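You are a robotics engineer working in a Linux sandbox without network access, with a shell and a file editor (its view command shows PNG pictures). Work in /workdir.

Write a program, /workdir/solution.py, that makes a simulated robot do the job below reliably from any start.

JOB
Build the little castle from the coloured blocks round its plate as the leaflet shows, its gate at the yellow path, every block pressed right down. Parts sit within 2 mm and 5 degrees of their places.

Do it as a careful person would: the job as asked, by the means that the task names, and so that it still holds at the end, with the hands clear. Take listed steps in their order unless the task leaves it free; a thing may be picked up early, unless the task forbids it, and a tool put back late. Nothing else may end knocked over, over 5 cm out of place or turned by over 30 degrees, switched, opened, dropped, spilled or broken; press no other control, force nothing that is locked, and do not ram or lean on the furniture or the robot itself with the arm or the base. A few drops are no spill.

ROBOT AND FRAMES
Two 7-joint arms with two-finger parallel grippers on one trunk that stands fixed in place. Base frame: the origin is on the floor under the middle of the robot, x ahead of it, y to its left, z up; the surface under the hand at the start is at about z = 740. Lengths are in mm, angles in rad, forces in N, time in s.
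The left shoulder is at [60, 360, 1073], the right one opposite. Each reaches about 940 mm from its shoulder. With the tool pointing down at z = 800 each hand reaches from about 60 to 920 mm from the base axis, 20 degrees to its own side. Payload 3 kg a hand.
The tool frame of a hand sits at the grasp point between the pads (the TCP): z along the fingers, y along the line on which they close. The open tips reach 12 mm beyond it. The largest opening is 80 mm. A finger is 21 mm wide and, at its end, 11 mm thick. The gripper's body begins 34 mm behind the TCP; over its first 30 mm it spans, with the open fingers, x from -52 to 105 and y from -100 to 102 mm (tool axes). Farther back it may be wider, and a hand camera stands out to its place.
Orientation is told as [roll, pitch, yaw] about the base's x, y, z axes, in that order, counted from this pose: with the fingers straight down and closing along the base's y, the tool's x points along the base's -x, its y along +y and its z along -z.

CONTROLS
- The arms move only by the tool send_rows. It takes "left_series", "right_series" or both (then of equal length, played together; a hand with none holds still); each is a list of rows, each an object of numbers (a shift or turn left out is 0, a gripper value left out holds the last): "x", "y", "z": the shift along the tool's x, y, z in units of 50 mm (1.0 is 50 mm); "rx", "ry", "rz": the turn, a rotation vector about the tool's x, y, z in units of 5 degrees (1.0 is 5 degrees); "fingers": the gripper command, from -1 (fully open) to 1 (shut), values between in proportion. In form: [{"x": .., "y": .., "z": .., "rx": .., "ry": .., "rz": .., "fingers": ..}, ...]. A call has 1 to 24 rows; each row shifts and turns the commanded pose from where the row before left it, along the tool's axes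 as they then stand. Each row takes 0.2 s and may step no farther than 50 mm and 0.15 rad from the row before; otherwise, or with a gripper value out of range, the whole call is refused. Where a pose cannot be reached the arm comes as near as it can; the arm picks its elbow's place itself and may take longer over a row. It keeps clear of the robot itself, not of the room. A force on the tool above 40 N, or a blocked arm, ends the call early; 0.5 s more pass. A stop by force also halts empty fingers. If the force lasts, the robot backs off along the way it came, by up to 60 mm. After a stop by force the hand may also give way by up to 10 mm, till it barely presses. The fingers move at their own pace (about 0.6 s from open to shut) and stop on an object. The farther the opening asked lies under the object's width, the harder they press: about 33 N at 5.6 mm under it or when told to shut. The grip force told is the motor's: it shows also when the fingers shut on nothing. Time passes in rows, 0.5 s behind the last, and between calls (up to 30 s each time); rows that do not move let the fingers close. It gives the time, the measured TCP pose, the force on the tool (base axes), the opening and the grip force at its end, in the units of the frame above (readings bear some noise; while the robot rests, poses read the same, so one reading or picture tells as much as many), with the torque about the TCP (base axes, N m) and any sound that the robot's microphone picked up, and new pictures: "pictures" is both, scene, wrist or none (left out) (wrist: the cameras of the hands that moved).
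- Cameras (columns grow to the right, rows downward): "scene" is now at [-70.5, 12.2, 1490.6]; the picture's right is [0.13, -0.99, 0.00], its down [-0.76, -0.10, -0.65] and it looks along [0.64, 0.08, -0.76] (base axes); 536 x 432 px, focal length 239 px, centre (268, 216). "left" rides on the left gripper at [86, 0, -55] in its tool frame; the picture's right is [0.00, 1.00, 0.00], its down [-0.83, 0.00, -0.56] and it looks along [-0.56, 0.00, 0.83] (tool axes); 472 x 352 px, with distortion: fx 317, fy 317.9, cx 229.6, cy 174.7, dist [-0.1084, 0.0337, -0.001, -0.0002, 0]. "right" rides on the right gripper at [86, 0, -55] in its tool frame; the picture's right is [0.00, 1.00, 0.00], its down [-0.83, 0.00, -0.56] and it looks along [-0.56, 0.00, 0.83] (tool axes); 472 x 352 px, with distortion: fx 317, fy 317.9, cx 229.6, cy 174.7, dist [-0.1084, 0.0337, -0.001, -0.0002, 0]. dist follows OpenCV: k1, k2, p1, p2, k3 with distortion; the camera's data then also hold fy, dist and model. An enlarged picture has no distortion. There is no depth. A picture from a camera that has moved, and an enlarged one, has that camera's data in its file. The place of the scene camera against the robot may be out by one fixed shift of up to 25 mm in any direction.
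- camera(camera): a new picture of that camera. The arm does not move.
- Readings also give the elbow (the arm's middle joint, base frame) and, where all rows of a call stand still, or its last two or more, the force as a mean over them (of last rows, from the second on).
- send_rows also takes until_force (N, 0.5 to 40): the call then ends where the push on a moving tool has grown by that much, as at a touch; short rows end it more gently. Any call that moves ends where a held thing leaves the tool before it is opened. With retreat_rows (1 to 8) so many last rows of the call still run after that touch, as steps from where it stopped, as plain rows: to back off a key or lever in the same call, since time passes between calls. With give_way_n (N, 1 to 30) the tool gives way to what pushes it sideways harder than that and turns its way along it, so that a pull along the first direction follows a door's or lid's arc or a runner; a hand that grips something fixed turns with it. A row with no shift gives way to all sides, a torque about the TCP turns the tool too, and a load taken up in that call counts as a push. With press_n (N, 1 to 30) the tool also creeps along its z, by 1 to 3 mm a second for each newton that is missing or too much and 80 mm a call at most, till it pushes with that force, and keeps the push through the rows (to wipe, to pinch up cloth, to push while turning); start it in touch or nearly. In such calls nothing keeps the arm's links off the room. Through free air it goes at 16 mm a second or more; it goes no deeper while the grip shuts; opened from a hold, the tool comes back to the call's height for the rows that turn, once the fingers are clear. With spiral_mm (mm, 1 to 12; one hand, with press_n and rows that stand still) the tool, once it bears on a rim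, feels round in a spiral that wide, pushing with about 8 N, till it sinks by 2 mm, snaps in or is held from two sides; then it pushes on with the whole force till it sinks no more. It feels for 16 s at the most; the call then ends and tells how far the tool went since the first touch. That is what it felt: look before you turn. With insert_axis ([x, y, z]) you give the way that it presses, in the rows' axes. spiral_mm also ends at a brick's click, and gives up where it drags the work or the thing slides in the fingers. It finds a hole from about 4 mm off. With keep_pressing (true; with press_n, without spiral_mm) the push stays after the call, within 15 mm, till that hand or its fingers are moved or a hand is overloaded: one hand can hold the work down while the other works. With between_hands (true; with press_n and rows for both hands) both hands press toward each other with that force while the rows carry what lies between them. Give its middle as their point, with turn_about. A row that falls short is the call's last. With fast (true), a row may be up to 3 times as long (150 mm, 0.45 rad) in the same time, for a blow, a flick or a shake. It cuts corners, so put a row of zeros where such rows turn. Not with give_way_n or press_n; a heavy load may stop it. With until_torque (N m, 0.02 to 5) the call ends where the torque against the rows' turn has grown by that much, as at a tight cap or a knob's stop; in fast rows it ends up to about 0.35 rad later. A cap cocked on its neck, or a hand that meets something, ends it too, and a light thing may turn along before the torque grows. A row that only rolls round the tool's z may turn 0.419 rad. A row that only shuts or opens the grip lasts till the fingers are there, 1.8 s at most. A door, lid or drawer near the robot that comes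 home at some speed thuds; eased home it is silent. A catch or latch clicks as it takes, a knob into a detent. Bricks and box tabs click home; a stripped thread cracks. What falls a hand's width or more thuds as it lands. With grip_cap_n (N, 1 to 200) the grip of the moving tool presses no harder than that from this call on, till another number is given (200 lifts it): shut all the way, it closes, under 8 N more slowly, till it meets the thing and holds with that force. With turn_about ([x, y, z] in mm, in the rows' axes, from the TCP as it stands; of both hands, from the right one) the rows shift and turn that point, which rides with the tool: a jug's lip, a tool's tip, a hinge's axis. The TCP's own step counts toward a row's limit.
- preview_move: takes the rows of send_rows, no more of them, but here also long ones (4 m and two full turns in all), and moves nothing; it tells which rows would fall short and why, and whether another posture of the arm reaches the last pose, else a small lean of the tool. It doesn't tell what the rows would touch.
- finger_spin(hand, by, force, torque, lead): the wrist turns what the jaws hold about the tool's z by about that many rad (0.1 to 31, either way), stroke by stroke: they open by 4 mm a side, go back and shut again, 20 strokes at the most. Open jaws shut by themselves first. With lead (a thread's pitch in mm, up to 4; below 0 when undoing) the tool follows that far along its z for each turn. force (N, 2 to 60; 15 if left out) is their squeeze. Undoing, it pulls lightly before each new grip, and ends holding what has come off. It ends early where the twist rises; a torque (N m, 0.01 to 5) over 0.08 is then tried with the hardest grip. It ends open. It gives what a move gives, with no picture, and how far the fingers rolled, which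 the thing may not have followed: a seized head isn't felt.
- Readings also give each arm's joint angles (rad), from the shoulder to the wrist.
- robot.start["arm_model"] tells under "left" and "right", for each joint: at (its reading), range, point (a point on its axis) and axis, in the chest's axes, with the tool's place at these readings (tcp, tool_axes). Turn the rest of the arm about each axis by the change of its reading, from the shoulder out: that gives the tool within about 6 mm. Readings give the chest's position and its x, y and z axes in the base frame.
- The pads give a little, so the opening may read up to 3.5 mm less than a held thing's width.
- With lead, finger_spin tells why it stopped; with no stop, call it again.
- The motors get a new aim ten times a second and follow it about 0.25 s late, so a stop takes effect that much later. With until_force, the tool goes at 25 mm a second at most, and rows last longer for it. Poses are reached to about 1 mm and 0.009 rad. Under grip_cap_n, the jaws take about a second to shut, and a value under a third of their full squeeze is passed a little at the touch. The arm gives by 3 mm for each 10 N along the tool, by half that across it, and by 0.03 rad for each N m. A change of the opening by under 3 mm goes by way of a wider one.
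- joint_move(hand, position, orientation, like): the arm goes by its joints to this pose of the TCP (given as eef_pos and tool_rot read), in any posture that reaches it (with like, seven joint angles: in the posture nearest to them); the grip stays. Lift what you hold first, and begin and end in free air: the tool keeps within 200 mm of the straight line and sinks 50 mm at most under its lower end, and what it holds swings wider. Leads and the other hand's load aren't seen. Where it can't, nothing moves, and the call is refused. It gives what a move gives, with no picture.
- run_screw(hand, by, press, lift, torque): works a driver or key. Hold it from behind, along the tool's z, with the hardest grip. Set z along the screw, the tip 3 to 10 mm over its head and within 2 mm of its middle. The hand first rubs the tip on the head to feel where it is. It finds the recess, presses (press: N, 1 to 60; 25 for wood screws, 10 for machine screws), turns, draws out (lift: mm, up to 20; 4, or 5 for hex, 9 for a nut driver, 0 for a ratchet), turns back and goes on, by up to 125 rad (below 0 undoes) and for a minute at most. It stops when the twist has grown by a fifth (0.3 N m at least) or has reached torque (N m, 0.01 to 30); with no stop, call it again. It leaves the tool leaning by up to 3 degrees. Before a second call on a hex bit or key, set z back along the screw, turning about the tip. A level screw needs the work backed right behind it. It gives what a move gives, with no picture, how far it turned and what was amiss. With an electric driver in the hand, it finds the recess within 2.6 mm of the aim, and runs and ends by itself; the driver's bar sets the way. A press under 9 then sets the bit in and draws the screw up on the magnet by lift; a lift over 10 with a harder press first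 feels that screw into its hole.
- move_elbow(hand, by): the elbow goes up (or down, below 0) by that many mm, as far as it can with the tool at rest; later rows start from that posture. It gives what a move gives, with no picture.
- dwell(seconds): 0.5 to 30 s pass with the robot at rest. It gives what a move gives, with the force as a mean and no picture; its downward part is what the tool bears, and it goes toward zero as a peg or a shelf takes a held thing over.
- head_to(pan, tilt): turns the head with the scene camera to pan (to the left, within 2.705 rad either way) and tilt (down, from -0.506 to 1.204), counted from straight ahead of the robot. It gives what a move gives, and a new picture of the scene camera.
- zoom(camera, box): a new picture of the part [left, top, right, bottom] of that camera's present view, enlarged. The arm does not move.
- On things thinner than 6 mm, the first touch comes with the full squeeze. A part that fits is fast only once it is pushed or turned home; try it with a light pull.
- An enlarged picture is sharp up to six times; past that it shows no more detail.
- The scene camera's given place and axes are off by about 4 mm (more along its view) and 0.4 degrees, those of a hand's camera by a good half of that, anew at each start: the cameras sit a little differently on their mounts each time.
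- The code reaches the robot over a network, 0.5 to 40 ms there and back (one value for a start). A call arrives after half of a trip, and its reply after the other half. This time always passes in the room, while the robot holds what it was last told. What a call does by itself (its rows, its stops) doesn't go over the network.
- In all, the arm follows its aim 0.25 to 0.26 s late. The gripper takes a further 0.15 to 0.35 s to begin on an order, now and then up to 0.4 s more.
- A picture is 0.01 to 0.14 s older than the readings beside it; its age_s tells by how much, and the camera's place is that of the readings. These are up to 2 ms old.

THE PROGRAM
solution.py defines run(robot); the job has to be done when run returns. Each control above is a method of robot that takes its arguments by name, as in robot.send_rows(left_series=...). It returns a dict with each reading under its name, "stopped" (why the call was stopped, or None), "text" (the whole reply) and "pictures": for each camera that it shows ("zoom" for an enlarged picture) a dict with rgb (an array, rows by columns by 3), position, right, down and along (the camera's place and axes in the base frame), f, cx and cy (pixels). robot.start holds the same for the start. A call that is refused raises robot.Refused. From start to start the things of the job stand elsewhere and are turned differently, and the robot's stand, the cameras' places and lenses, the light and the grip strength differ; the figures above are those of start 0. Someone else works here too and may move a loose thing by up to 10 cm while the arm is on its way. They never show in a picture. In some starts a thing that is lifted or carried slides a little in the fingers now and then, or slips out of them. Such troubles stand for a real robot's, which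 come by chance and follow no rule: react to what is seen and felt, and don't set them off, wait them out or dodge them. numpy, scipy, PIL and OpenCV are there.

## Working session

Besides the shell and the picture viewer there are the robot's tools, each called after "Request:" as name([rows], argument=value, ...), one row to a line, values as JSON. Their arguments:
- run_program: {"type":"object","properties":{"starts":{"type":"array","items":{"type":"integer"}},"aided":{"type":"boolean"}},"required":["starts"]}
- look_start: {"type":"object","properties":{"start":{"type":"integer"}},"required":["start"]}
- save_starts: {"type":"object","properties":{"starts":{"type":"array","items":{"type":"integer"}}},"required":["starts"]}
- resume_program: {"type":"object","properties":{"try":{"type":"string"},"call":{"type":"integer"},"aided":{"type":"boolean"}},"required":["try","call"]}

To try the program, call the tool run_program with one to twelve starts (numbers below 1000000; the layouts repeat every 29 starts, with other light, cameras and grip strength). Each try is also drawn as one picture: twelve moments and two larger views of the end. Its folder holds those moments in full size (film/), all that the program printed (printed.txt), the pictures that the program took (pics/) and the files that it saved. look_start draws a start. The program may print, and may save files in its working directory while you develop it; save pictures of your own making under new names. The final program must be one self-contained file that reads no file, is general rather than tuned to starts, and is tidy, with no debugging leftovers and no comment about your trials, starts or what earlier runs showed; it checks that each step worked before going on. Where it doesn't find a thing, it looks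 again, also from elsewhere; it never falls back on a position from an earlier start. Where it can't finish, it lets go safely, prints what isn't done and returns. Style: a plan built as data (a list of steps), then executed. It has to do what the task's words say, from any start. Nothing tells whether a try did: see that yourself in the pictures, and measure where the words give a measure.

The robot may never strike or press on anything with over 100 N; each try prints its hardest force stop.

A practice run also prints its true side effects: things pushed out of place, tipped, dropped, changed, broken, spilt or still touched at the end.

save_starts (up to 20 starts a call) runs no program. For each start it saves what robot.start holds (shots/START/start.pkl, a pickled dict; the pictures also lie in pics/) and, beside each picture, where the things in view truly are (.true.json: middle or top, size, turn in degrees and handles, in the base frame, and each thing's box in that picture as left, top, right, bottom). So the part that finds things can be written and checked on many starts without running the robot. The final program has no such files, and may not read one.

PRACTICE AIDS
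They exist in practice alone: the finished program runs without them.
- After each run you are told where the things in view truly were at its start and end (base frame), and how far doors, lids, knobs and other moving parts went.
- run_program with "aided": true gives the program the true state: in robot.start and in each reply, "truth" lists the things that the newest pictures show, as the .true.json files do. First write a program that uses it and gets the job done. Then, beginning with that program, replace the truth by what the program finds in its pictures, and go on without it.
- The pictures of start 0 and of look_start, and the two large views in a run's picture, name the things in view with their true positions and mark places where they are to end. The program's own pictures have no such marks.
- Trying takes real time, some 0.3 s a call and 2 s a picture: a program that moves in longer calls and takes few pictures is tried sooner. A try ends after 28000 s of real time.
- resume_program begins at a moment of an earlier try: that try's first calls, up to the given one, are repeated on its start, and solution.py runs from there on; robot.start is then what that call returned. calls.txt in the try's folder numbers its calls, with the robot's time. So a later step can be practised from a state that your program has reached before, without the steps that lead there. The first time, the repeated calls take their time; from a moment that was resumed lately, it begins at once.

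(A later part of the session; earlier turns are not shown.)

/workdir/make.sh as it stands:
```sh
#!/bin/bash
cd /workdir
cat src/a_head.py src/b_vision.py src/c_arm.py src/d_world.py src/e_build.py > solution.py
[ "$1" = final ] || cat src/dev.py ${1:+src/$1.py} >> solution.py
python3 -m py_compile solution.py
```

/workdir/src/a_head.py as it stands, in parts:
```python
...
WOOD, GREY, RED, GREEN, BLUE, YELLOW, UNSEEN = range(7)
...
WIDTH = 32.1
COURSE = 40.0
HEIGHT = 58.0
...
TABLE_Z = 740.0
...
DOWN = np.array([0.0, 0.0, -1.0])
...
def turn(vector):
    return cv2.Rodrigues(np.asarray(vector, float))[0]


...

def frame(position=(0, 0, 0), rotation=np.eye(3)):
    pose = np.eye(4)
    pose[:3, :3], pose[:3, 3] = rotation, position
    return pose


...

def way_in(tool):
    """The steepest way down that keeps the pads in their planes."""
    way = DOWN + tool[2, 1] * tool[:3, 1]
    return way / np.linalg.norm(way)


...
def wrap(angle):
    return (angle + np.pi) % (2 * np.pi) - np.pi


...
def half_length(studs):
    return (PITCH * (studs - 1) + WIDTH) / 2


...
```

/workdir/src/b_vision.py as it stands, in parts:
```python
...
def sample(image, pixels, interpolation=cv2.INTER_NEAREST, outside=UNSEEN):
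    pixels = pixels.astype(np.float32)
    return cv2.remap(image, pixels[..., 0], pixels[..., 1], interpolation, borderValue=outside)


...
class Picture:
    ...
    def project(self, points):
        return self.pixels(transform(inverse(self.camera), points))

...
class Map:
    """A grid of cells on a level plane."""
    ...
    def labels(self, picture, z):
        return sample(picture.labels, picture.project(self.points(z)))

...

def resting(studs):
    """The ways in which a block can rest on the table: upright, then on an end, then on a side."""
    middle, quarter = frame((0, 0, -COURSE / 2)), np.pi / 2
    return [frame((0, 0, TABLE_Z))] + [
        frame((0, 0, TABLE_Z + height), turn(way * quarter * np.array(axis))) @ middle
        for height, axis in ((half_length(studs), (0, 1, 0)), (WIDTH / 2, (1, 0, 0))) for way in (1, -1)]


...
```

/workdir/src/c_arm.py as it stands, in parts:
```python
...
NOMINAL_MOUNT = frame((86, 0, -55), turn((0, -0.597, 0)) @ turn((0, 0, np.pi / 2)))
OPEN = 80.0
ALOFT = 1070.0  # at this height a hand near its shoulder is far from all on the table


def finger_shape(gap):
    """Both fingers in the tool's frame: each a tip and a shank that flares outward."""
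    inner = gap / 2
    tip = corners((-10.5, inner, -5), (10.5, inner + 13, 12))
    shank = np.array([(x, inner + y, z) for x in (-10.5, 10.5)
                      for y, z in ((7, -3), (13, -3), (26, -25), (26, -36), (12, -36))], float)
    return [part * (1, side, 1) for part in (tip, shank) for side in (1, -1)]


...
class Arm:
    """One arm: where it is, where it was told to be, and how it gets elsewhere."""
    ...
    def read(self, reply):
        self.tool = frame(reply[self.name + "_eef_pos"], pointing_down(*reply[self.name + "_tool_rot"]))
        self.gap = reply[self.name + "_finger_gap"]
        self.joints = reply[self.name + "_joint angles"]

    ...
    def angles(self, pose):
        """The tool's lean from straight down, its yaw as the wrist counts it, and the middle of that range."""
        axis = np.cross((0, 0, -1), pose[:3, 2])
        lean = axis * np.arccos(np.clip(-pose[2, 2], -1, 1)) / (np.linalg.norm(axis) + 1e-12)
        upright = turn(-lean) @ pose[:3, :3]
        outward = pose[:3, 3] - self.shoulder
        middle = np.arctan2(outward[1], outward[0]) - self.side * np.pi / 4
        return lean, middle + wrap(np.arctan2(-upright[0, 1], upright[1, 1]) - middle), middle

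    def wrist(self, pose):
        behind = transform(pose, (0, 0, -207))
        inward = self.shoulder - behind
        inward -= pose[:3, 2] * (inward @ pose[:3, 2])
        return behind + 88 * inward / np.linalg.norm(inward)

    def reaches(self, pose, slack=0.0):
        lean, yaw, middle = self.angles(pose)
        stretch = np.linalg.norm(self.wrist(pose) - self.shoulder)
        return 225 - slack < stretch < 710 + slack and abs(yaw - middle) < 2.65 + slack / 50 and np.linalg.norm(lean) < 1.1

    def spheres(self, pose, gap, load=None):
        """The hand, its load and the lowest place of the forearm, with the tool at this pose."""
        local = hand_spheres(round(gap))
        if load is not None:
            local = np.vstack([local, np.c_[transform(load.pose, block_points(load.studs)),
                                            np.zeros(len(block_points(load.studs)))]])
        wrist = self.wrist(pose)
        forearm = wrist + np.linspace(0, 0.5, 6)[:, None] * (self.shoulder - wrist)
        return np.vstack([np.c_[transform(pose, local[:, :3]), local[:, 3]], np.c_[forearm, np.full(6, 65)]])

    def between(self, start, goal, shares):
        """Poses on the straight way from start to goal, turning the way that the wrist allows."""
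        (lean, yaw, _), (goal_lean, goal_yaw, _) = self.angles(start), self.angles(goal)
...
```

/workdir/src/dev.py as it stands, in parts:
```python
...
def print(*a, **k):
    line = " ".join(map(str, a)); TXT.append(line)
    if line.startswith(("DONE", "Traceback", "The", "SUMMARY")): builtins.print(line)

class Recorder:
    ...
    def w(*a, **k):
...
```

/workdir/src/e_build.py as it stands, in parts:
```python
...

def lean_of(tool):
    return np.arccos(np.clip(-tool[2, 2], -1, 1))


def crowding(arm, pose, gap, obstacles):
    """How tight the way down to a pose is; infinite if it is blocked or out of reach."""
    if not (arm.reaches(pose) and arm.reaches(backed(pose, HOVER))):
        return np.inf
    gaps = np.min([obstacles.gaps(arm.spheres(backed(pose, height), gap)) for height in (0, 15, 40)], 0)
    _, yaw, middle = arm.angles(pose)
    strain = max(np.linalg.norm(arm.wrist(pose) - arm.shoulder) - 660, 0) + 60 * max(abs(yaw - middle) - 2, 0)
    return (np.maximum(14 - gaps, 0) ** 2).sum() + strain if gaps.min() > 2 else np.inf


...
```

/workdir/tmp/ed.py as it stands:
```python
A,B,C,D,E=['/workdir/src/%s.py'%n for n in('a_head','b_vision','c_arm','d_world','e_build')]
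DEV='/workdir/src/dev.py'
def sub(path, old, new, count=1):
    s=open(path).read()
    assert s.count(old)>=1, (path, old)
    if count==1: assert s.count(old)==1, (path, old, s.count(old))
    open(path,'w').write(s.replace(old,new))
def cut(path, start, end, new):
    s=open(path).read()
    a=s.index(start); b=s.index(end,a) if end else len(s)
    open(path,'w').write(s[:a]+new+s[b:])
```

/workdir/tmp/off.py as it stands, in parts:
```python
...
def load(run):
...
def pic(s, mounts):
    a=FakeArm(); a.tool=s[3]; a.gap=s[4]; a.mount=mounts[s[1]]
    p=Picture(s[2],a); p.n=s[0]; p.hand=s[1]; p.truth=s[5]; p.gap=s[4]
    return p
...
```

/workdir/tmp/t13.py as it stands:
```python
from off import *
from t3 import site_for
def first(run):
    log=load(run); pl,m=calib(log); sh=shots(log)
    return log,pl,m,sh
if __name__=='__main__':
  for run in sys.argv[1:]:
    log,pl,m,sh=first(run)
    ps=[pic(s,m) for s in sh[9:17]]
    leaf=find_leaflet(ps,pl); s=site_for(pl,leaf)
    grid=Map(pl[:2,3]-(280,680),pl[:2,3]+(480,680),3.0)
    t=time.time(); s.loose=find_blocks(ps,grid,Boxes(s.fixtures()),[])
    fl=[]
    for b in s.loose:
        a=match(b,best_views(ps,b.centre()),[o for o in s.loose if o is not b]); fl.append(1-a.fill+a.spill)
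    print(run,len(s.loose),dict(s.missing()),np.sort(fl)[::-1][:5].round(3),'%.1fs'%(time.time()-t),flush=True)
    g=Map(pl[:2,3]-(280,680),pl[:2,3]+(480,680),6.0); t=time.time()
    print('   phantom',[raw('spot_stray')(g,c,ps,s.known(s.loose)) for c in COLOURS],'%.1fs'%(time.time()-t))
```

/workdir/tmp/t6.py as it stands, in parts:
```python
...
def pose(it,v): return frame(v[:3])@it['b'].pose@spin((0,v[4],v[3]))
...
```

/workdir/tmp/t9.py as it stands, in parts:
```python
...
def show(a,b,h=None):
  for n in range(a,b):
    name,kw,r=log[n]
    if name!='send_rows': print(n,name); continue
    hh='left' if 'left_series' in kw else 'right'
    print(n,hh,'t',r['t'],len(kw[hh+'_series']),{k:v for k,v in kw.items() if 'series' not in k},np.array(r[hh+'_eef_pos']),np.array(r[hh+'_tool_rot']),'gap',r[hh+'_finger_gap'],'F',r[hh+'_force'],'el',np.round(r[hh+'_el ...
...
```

View /workdir/tmp/m.png

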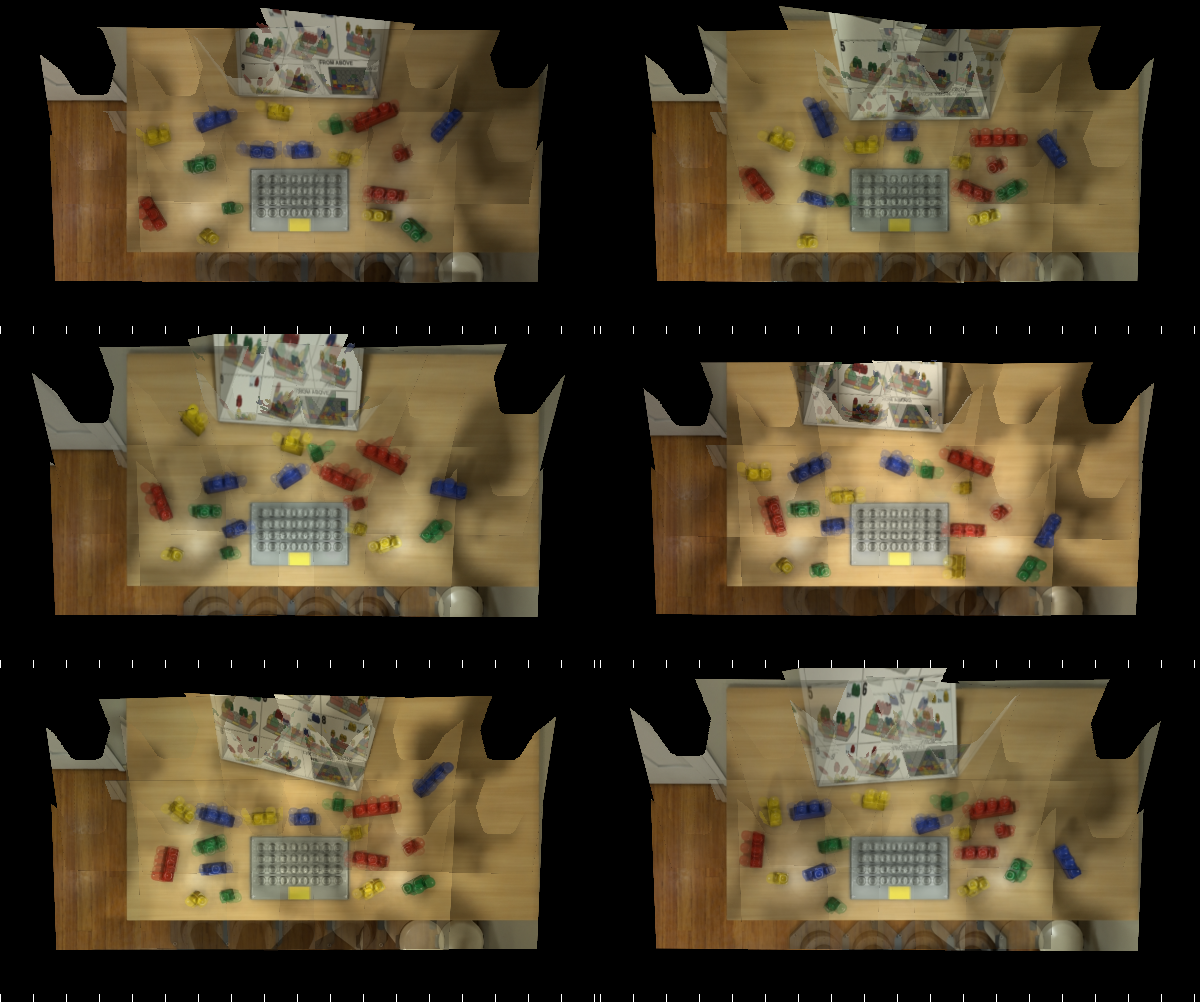

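```bash
cd /workdir/tmp; python3 - <<'EOF'
from ed import *
sub(A,'''def frame(position''','''def cross(a, b):
    return np.array([a[1] * b[2] - a[2] * b[1], a[2] * b[0] - a[0] * b[2], a[0] * b[1] - a[1] * b[0]])


def unit(vector):
    return vector / (np.sqrt(vector @ vector) + 1e-12)


def frame(position''')
sub(A,'''    way = DOWN + tool[2, 1] * tool[:3, 1]
    return way / np.linalg.norm(way)
''','''    return unit(DOWN + tool[2, 1] * tool[:3, 1])
''')
sub(A,'''def way_in(tool):''','''def lean_of(tool):
    return np.arccos(np.clip(-tool[2, 2], -1, 1))


def way_in(tool):''')
cut(E,"def lean_of(","def crowding","")
sub(C,'''        axis = np.cross((0, 0, -1), pose[:3, 2])
        lean = axis * np.arccos(np.clip(-pose[2, 2], -1, 1)) / (np.linalg.norm(axis) + 1e-12)
''','''        lean = unit(cross(DOWN, pose[:3, 2])) * lean_of(pose)
''')
cut(C,"    def wrist(self, pose):","    def spheres(",'''    def wrist(self, pose):
        """The wrist's state for a pose of the tool, with the elbow up."""
        along = pose[:3, 2]
        behind = pose[:3, 3] - HAND_LENGTH * along
        sideways = unit(cross(behind - self.shoulder, DOWN))
        offset = unit(cross(sideways, along))
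        for _ in range(2):
            line = behind + WRIST_OFFSET * offset - self.shoulder
            stretch = np.sqrt(line @ line)
            corner = np.arccos(min((FOREARM ** 2 + stretch ** 2 - UPPER_ARM ** 2) / (2 * FOREARM * stretch), 1))
            forearm = turn(sideways * (corner + FOREARM_KINK)) @ line / stretch
            inward = cross(sideways, forearm)
            bend = along @ inward, along @ sideways
            offset = unit(cross(cross(forearm, max(bend[0], 0.35) * inward + bend[1] * sideways), along))
        roll = np.arctan2(cross(pose[:3, 0], offset) @ along, pose[:3, 0] @ offset)
        return Wrist(self.shoulder + line, stretch, bend[0] - min(abs(bend[1]), 0.4), wrap(roll + self.side * np.pi / 4))

    def reaches(self, pose, slack=0.0):
        wrist = self.wrist(pose)
        return (225 - slack < wrist.stretch < 710 + slack and wrist.bend > -0.2 - slack / 50
                and abs(wrist.roll) < 2.65 + slack / 50 and lean_of(pose) < STEEPEST + slack / 50)

''')
sub(C,"        wrist = self.wrist(pose)\n        forearm = wrist +","        wrist = self.wrist(pose).centre\n        forearm = wrist +")
sub(C,'''OPEN = 80.0
''','''UPPER_ARM, FOREARM, FOREARM_KINK, WRIST_OFFSET, HAND_LENGTH = 326.6, 392.8, 0.212, 88.0, 207.0
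OPEN = 80.0
STEEPEST = 1.3  # lean of the tool
''')
sub(C,'''

def finger_shape(gap):''','''
# stretch: from the shoulder; bend: how far the hand is from folding outward; roll: from the middle of its range.
Wrist = namedtuple("Wrist", "centre stretch bend roll")


def finger_shape(gap):''')
sub(E,'''    _, yaw, middle = arm.angles(pose)
    strain = max(np.linalg.norm(arm.wrist(pose) - arm.shoulder) - 660, 0) + 60 * max(abs(yaw - middle) - 2, 0)
''','''    wrist = arm.wrist(pose)
    strain = max(wrist.stretch - 660, 0) + 60 * max(abs(wrist.roll) - 2, 0) + 100 * max(0.2 - wrist.bend, 0)
''')
sub(B,'''def resting(studs):
    """The ways in which a block can rest on the table: upright, then on an end, then on a side."""
    middle, quarter = frame((0, 0, -COURSE / 2)), np.pi / 2
    return [frame((0, 0, TABLE_Z))] + [
        frame((0, 0, TABLE_Z + height), turn(way * quarter * np.array(axis))) @ middle
        for height, axis in ((half_length(studs), (0, 1, 0)), (WIDTH / 2, (1, 0, 0))) for way in (1, -1)]
''','''def find_table(pictures, grid):
    """The outline of as much of the table's top as the pictures show."""
    points = grid.points(TABLE_Z)
    views = [(grid.labels(picture, TABLE_Z) == WOOD, sample(picture.chroma, picture.project(points))) for picture in pictures]
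    usual = np.median(np.vstack([chroma[wood] for wood, chroma in views]), 0)
    alike = sum(wood & (np.abs(chroma - usual).max(2) < 0.1) for wood, chroma in views)
    parts = ndimage.label(ndimage.binary_opening((alike >= 2) & (2 * alike > sum(wood for wood, _ in views)), np.ones((5, 5))))[0]
    largest = 1 + np.bincount(parts.ravel(), minlength=2)[1:].argmax()
    return cv2.convexHull(points[parts == largest][:, :2].astype(np.float32))


def resting(studs):
    """The ways in which a block can rest on the table: upright, on either end, on either side, upside down."""
    middle, quarter = frame((0, 0, -COURSE / 2)), np.pi / 2
    return [frame((0, 0, TABLE_Z))] + [
        frame((0, 0, TABLE_Z + height), turn(way * quarter * np.array(axis))) @ middle
        for height, axis in ((half_length(studs), (0, 1, 0)), (WIDTH / 2, (1, 0, 0))) for way in (1, -1)
    ] + [frame((0, 0, TABLE_Z + HEIGHT), turn((np.pi, 0, 0)))]
''')
EOF
cd ..; ./make.sh; cd tmp; cat > t16.py <<'EOF'
from t13 import *
class R: pass
rows=[]
for run in glob.glob('/workdir/runs/019_*')+glob.glob('/workdir/runs/016_*'):
    log=pickle.load(open(run+'/log.pkl','rb')); r0=R(); r0.start=log[0][2]
    arms={h:Arm(r0,h) for h in('left','right')}
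    for name,kw,r in log:
        if name!='send_rows' or isinstance(r,str): continue
        h='left' if 'left_series' in kw else 'right'; a=arms[h]; a.read(r); w=a.wrist(a.tool); q=a.joints
        rows.append((lean_of(a.tool),q[2],q[4],q[5],w.bend,w.roll,a.side*q[6]+a.side*np.pi/4,w.stretch,a.reaches(a.tool,6),q[3]))
rows=np.array(rows)
for lo,hi in((0,.05),(.05,.4),(.4,.7),(.7,1.5)):
    m=rows[(rows[:,0]>=lo)&(rows[:,0]<hi)]; e=m[:,5]-m[:,6]
    d=np.sqrt(326.6**2+392.8**2+2*326.6*392.8*np.cos(m[:,9]-0.467))
    print(lo,len(m),'roll err pct',np.percentile(abs(e),[50,90,99,100]),'stretch err',np.percentile(m[:,7]-d,[1,50,99]),'bend min',np.percentile(m[:,4],[0,1,10]),'unreach',(m[:,8]==0).sum(), 'q7 max',abs(m[:,6]).max())
for run in ('019_start29','019_start32','019_start37','019_start39','019_start40','019_start47','016_start5','016_start15','016_start1','016_start12'):
    log,pl,m,sh=first(run); ps=[pic(s,m) for s in sh[9:17]]
    h=find_table(ps,Map(pl[:2,3]-(280,680),pl[:2,3]+(480,680),6.0))[:,0]-pl[:2,3]
    print(run,h.min(0),h.max(0),cv2.contourArea(h.astype(np.float32))/1e6)
EOF
python3 t16.py
```

```text
0 6507 roll err pct [0.08 0.26 0.5  0.87] stretch err [-11.91  -0.45   0.41] bend min [-0.01  0.19  0.37] unreach 0 q7 max 2.6823981633974485
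0.05 953 roll err pct [0.1  0.26 0.4  0.7 ] stretch err [-10.49  -0.52   1.57] bend min [0.06 0.16 0.46] unreach 0 q7 max 2.443601836602552
0.4 1075 roll err pct [0.04 0.13 1.51 3.59] stretch err [-58.57  -0.07   7.79] bend min [-0.44 -0.16  0.41] unreach 1 q7 max 2.104601836602552
0.7 55 roll err pct [0.07 3.59 3.61 3.62] stretch err [-137.47   -1.96    9.44] bend min [-0.84 -0.84 -0.68] unreach 14 q7 max 1.8726018366025516
019_start29 [-154. -362.] [476. 514.] 0.4251780138788223
019_start32 [-154.  118.] [476. 514.] 0.18487799579143524
019_start37 [ -64. -512.] [326. 100.] 0.16635599530792236
019_start39 [-154. -680.] [476. 484.] 0.5300099867942333
019_start40 [-100.  -80.] [434. 514.] 0.21348000017023086
019_start47 [ -88. -530.] [434. 514.] 0.4439699898197651
016_start5 [ -34. -512.] [476. 514.] 0.425682
016_start15 [-154. -182.] [440. 514.] 0.2901419853740931
016_start1 [ -22. -542.] [476. 250.] 0.26809199559402463
016_start12 [ -16. -680.] [476. 298.] 0.3540779880670309
```

```bash
cd /workdir && ls && cat make.sh && wc -l src/*.py && cat src/a_head.py
```

```text
__pycache__
base.py
make.sh
pics
runs
shots
solution.py
src
start0
tmp
#!/bin/bash
cd /workdir
cat src/a_head.py src/b_vision.py src/c_arm.py src/d_world.py src/e_build.py > solution.py
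[ "$1" = final ] || cat src/dev.py ${1:+src/$1.py} >> solution.py
python3 -m py_compile solution.py
  266 src/a_head.py
  513 src/b_vision.py
  205 src/c_arm.py
  230 src/d_world.py
  124 src/dev.py
   23 src/dropper.py
  372 src/e_build.py
   31 src/probe.py
   12 src/surveyonly.py
 1776 total
"""Build the block castle that the leaflet shows.

The hand cameras are calibrated on the plate, the loose blocks are found by fitting their
outlines, and each is then fetched, measured in the hand, pressed home and checked.
Lengths are in mm, angles in rad, forces in N. Poses are 4 x 4 matrices in the base frame.
"""
import itertools
from collections import Counter, namedtuple
from functools import lru_cache

import cv2
import numpy as np
from scipy import ndimage
from scipy.spatial.transform import Rotation

# What a pixel shows.
WOOD, GREY, RED, GREEN, BLUE, YELLOW, UNSEEN = range(7)
COLOURS = {RED: "red", GREEN: "green", BLUE: "blue", YELLOW: "yellow"}
BACKGROUND = (WOOD, GREY)
BLEACHED_RIM = 3.5  # so much of a block's edge may lose its colour in glare or grazing light

# Seen from the path, columns 0..7 run left to right and rows 0..3 front to back.
# A slot names the first stud that its block covers and the way that the block runs from there.
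Slot = namedtuple("Slot", "step colour studs column row course runs")
PLAN = [
    Slot(2, BLUE, 3, 0, 1, 0, "back"),
    Slot(2, BLUE, 3, 7, 1, 0, "back"),
    Slot(3, RED, 3, 0, 0, 0, "across"),
    Slot(3, RED, 3, 5, 0, 0, "across"),
    Slot(4, GREEN, 1, 0, 3, 1, "back"),
    Slot(4, GREEN, 1, 7, 3, 1, "back"),
    Slot(4, YELLOW, 2, 0, 0, 1, "back"),
    Slot(4, YELLOW, 2, 7, 0, 1, "back"),
    Slot(5, GREEN, 2, 1, 0, 1, "across"),
    Slot(5, GREEN, 2, 5, 0, 1, "across"),
    Slot(6, RED, 4, 2, 0, 2, "across"),
    Slot(7, BLUE, 2, 0, 0, 2, "across"),
    Slot(7, BLUE, 2, 6, 0, 2, "across"),
    Slot(8, YELLOW, 1, 0, 0, 3, "across"),
    Slot(8, YELLOW, 2, 3, 0, 3, "across"),
    Slot(8, YELLOW, 1, 7, 0, 3, "across"),
    Slot(9, RED, 1, 0, 0, 4, "across"),
]

# A block's frame lies in the middle of its underside: x along it, z toward the studs.
PITCH = 33.0
WIDTH = 32.1
COURSE = 40.0
HEIGHT = 58.0
STUD_HALF = 13.85

# The plate's frame lies in the middle of its top face: x away from the path, y to the left.
TABLE_Z = 740.0
PLATE_HALF = (93.3, 147.3)
PLATE_THICK = 9.0
FIRST_ROW = -37.2
PATH_HALF, PATH_DEPTH = 31.1, 38.0

# The leaflet's frame lies in the middle of its lower edge: x toward its back.
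LEAFLET_HALF, LEAFLET_LENGTH, LEAFLET_LEAN = 212.0, 300.0, 0.52

PAD_CENTRE = 3.5    # along the tool's z
FINGER_REACH = 12.0
GRIP_HEIGHT = 36.0  # of the TCP in a block: the fingertips clear the studs of the course below
HOVER = 75.0        # above a grasp or a seat, where the hand looks before it goes down
PRESS_FORCE, FIRM_FORCE = 16.0, 30.0
DOWN = np.array([0.0, 0.0, -1.0])
ATTEMPTS = 20  # moves and mishaps allowed for one slot


class Mishap(Exception):
    """A step did not go as planned."""


def kind(thing):
    return thing.colour, thing.studs


# ---------------------------------------------------------------- geometry

def turn(vector):
    return cv2.Rodrigues(np.asarray(vector, float))[0]


def turn_vector(rotation):
    sine = (rotation - rotation.T)[[2, 0, 1], [1, 2, 0]] / 2
    length = np.linalg.norm(sine)
    angle = np.arctan2(length, (np.trace(rotation) - 1) / 2)
    return sine * angle / length if length > 1e-9 else cv2.Rodrigues(rotation)[0][:, 0]


def cross(a, b):
    return np.array([a[1] * b[2] - a[2] * b[1], a[2] * b[0] - a[0] * b[2], a[0] * b[1] - a[1] * b[0]])


def unit(vector):
    return vector / (np.sqrt(vector @ vector) + 1e-12)


def frame(position=(0, 0, 0), rotation=np.eye(3)):
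    pose = np.eye(4)
    pose[:3, :3], pose[:3, 3] = rotation, position
    return pose


def spin(vector):
    return frame(rotation=turn(vector))


def level(x, y, z, yaw):
    return frame((x, y, z), turn((0, 0, yaw)))


def lifted(pose, height):
    return frame((0, 0, height)) @ pose


def lean_of(tool):
    return np.arccos(np.clip(-tool[2, 2], -1, 1))


def way_in(tool):
    """The steepest way down that keeps the pads in their planes."""
    return unit(DOWN + tool[2, 1] * tool[:3, 1])


def backed(tool, distance):
    return frame(-distance * way_in(tool)) @ tool


def inverse(pose):
    return frame(-pose[:3, :3].T @ pose[:3, 3], pose[:3, :3].T)


def transform(pose, points):
    return np.asarray(points, float) @ pose[:3, :3].T + pose[:3, 3]


def heading(pose):
    return np.arctan2(pose[1, 0], pose[0, 0])


def wrap(angle):
    return (angle + np.pi) % (2 * np.pi) - np.pi


def apart(first, second):
    """The distance and the angle between two poses."""
    step = inverse(first) @ second
    return np.linalg.norm(step[:3, 3]), np.linalg.norm(turn_vector(step[:3, :3]))


def pointing_down(roll, pitch, yaw):
    return turn((0, 0, yaw)) @ turn((0, pitch, 0)) @ turn((roll, 0, 0)) @ np.diag([-1.0, 1.0, -1.0])


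def corners(low, high):
    return np.array(list(itertools.product(*zip(low, high))), float)


# A shape is a list of convex parts, each given by its vertices.

def rounded_rectangle(half_x, half_y, radius, z):
    return np.array([(sx * (half_x - radius + radius * np.cos(a)), sy * (half_y - radius + radius * np.sin(a)), z)
                     for sx in (1, -1) for sy in (1, -1) for a in np.linspace(0, np.pi / 2, 3)])


def stud_part(x, y, base):
    angles = np.linspace(0, 2 * np.pi, 24, endpoint=False)
    ring = np.c_[np.cos(angles), np.sin(angles)]
    ring /= (np.abs(ring) ** 2.7).sum(1, keepdims=True) ** (1 / 2.7)
    profile = [(STUD_HALF, 0.0)] + [(STUD_HALF - 7 * (1 - np.cos(a)), 12.3 + 7 * np.sin(a))
                                    for a in np.linspace(0, np.pi / 2, 5)]
    return np.vstack([np.c_[ring * half + (x, y), np.full(len(ring), base + z)] for half, z in profile])


def half_length(studs):
    return (PITCH * (studs - 1) + WIDTH) / 2


def stud_places(studs):
    return PITCH * (np.arange(studs) - (studs - 1) / 2)


@lru_cache(None)
def block_shape(studs):
    body = np.vstack([rounded_rectangle(half_length(studs) - inset, WIDTH / 2 - inset, 2, z)
                      for inset, z in ((0, 0), (0, COURSE - 2), (2, COURSE))])
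    return [body] + [stud_part(x, 0, COURSE) for x in stud_places(studs)]


def surface(low, high, spacing):
    """Points on the faces of a box."""
    axes = [np.linspace(a, b, int(np.ceil((b - a) / spacing)) + 1) for a, b in zip(low, high)]
    points = np.array(list(itertools.product(*axes)))
    return points[((points == low) | (points == high)).any(1)]


@lru_cache(None)
def block_points(studs):
    return surface((-half_length(studs), -WIDTH / 2, 0), (half_length(studs), WIDTH / 2, HEIGHT), 20)


PLATE_SHAPE = [np.vstack([rounded_rectangle(*PLATE_HALF, 3, z) for z in (-0.5, 0.5 - PLATE_THICK)])] + [
    stud_part(FIRST_ROW + PITCH * row, y, 0) for row in range(4) for y in stud_places(8)]
PATH_SHAPE = [corners((-PLATE_HALF[0], -PATH_HALF, 0), (PATH_DEPTH - PLATE_HALF[0], PATH_HALF, 0.1))]
LEAFLET_SHAPE = [transform(spin((0, LEAFLET_LEAN, 0)), corners((0, -LEAFLET_HALF, 0), (2, LEAFLET_HALF, LEAFLET_LENGTH)))]


class Boxes:
    """Solid boxes, each given as (pose, low corner, high corner)."""

    def __init__(self, boxes):
        self.into = np.array([inverse(pose @ frame(np.add(low, high) / 2)) for pose, low, high in boxes])
        self.half = np.array([np.subtract(high, low) / 2 for _, low, high in boxes])[:, None]

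    def local(self, points):
        return points @ self.into[:, :3, :3].transpose(0, 2, 1) + self.into[:, None, :3, 3]

    def distances(self, points):
        """From each box to each point; below zero inside."""
        beyond = np.abs(self.local(points)) - self.half
        return np.sqrt((np.maximum(beyond, 0) ** 2).sum(2)) + np.minimum(beyond.max(2), 0)

    def distance(self, points):
        return self.distances(points).min(0)

    def gaps(self, spheres):
        """From each box to the nearest of the spheres (x, y, z, radius)."""
        return (self.distances(spheres[:, :3]) - spheres[:, 3]).min(1)

    def hide(self, points, eye):
        """Which of the points a box hides from the eye."""
        start = self.local(eye[None])
        way = self.local(points) - start + 1e-9
        first, second = (-self.half - start) / way, (self.half - start) / way
        enters, leaves = np.minimum(first, second).max(2), np.maximum(first, second).min(2)
        return ((enters < leaves) & (enters < 0.99) & (leaves > 0)).any(0)


class Block:
    def __init__(self, colour, studs, pose):
        self.colour, self.studs, self.pose = colour, studs, pose
        self.shape = block_shape(studs)

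    def at(self, pose):
        return Block(self.colour, self.studs, pose)

    def centre(self):
        return transform(self.pose, (0, 0, HEIGHT / 2))

    def standing(self):
        """Whether it stands upright on the table."""
        return self.pose[2, 2] > 0.999 and abs(self.pose[2, 3] - TABLE_Z) < 1

    def crown(self):
        """The shape of whatever is uppermost. Only that keeps its colour: the sides may mirror the table."""
        up = np.sign(self.pose[2, :3]) * np.eye(3)[np.abs(self.pose[2, :3]).argmax()]
        top = (self.shape[0] @ up).max() - 1
        return [part + np.maximum(top - part @ up, 0)[:, None] * up for part in self.shape]

    def boxes(self):
        half, reach = half_length(self.studs), stud_places(self.studs)[-1] + STUD_HALF
        return [(self.pose, (-half, -WIDTH / 2, 0), (half, WIDTH / 2, COURSE)),
                (self.pose, (-reach, -STUD_HALF, COURSE), (reach, STUD_HALF, HEIGHT))]
```

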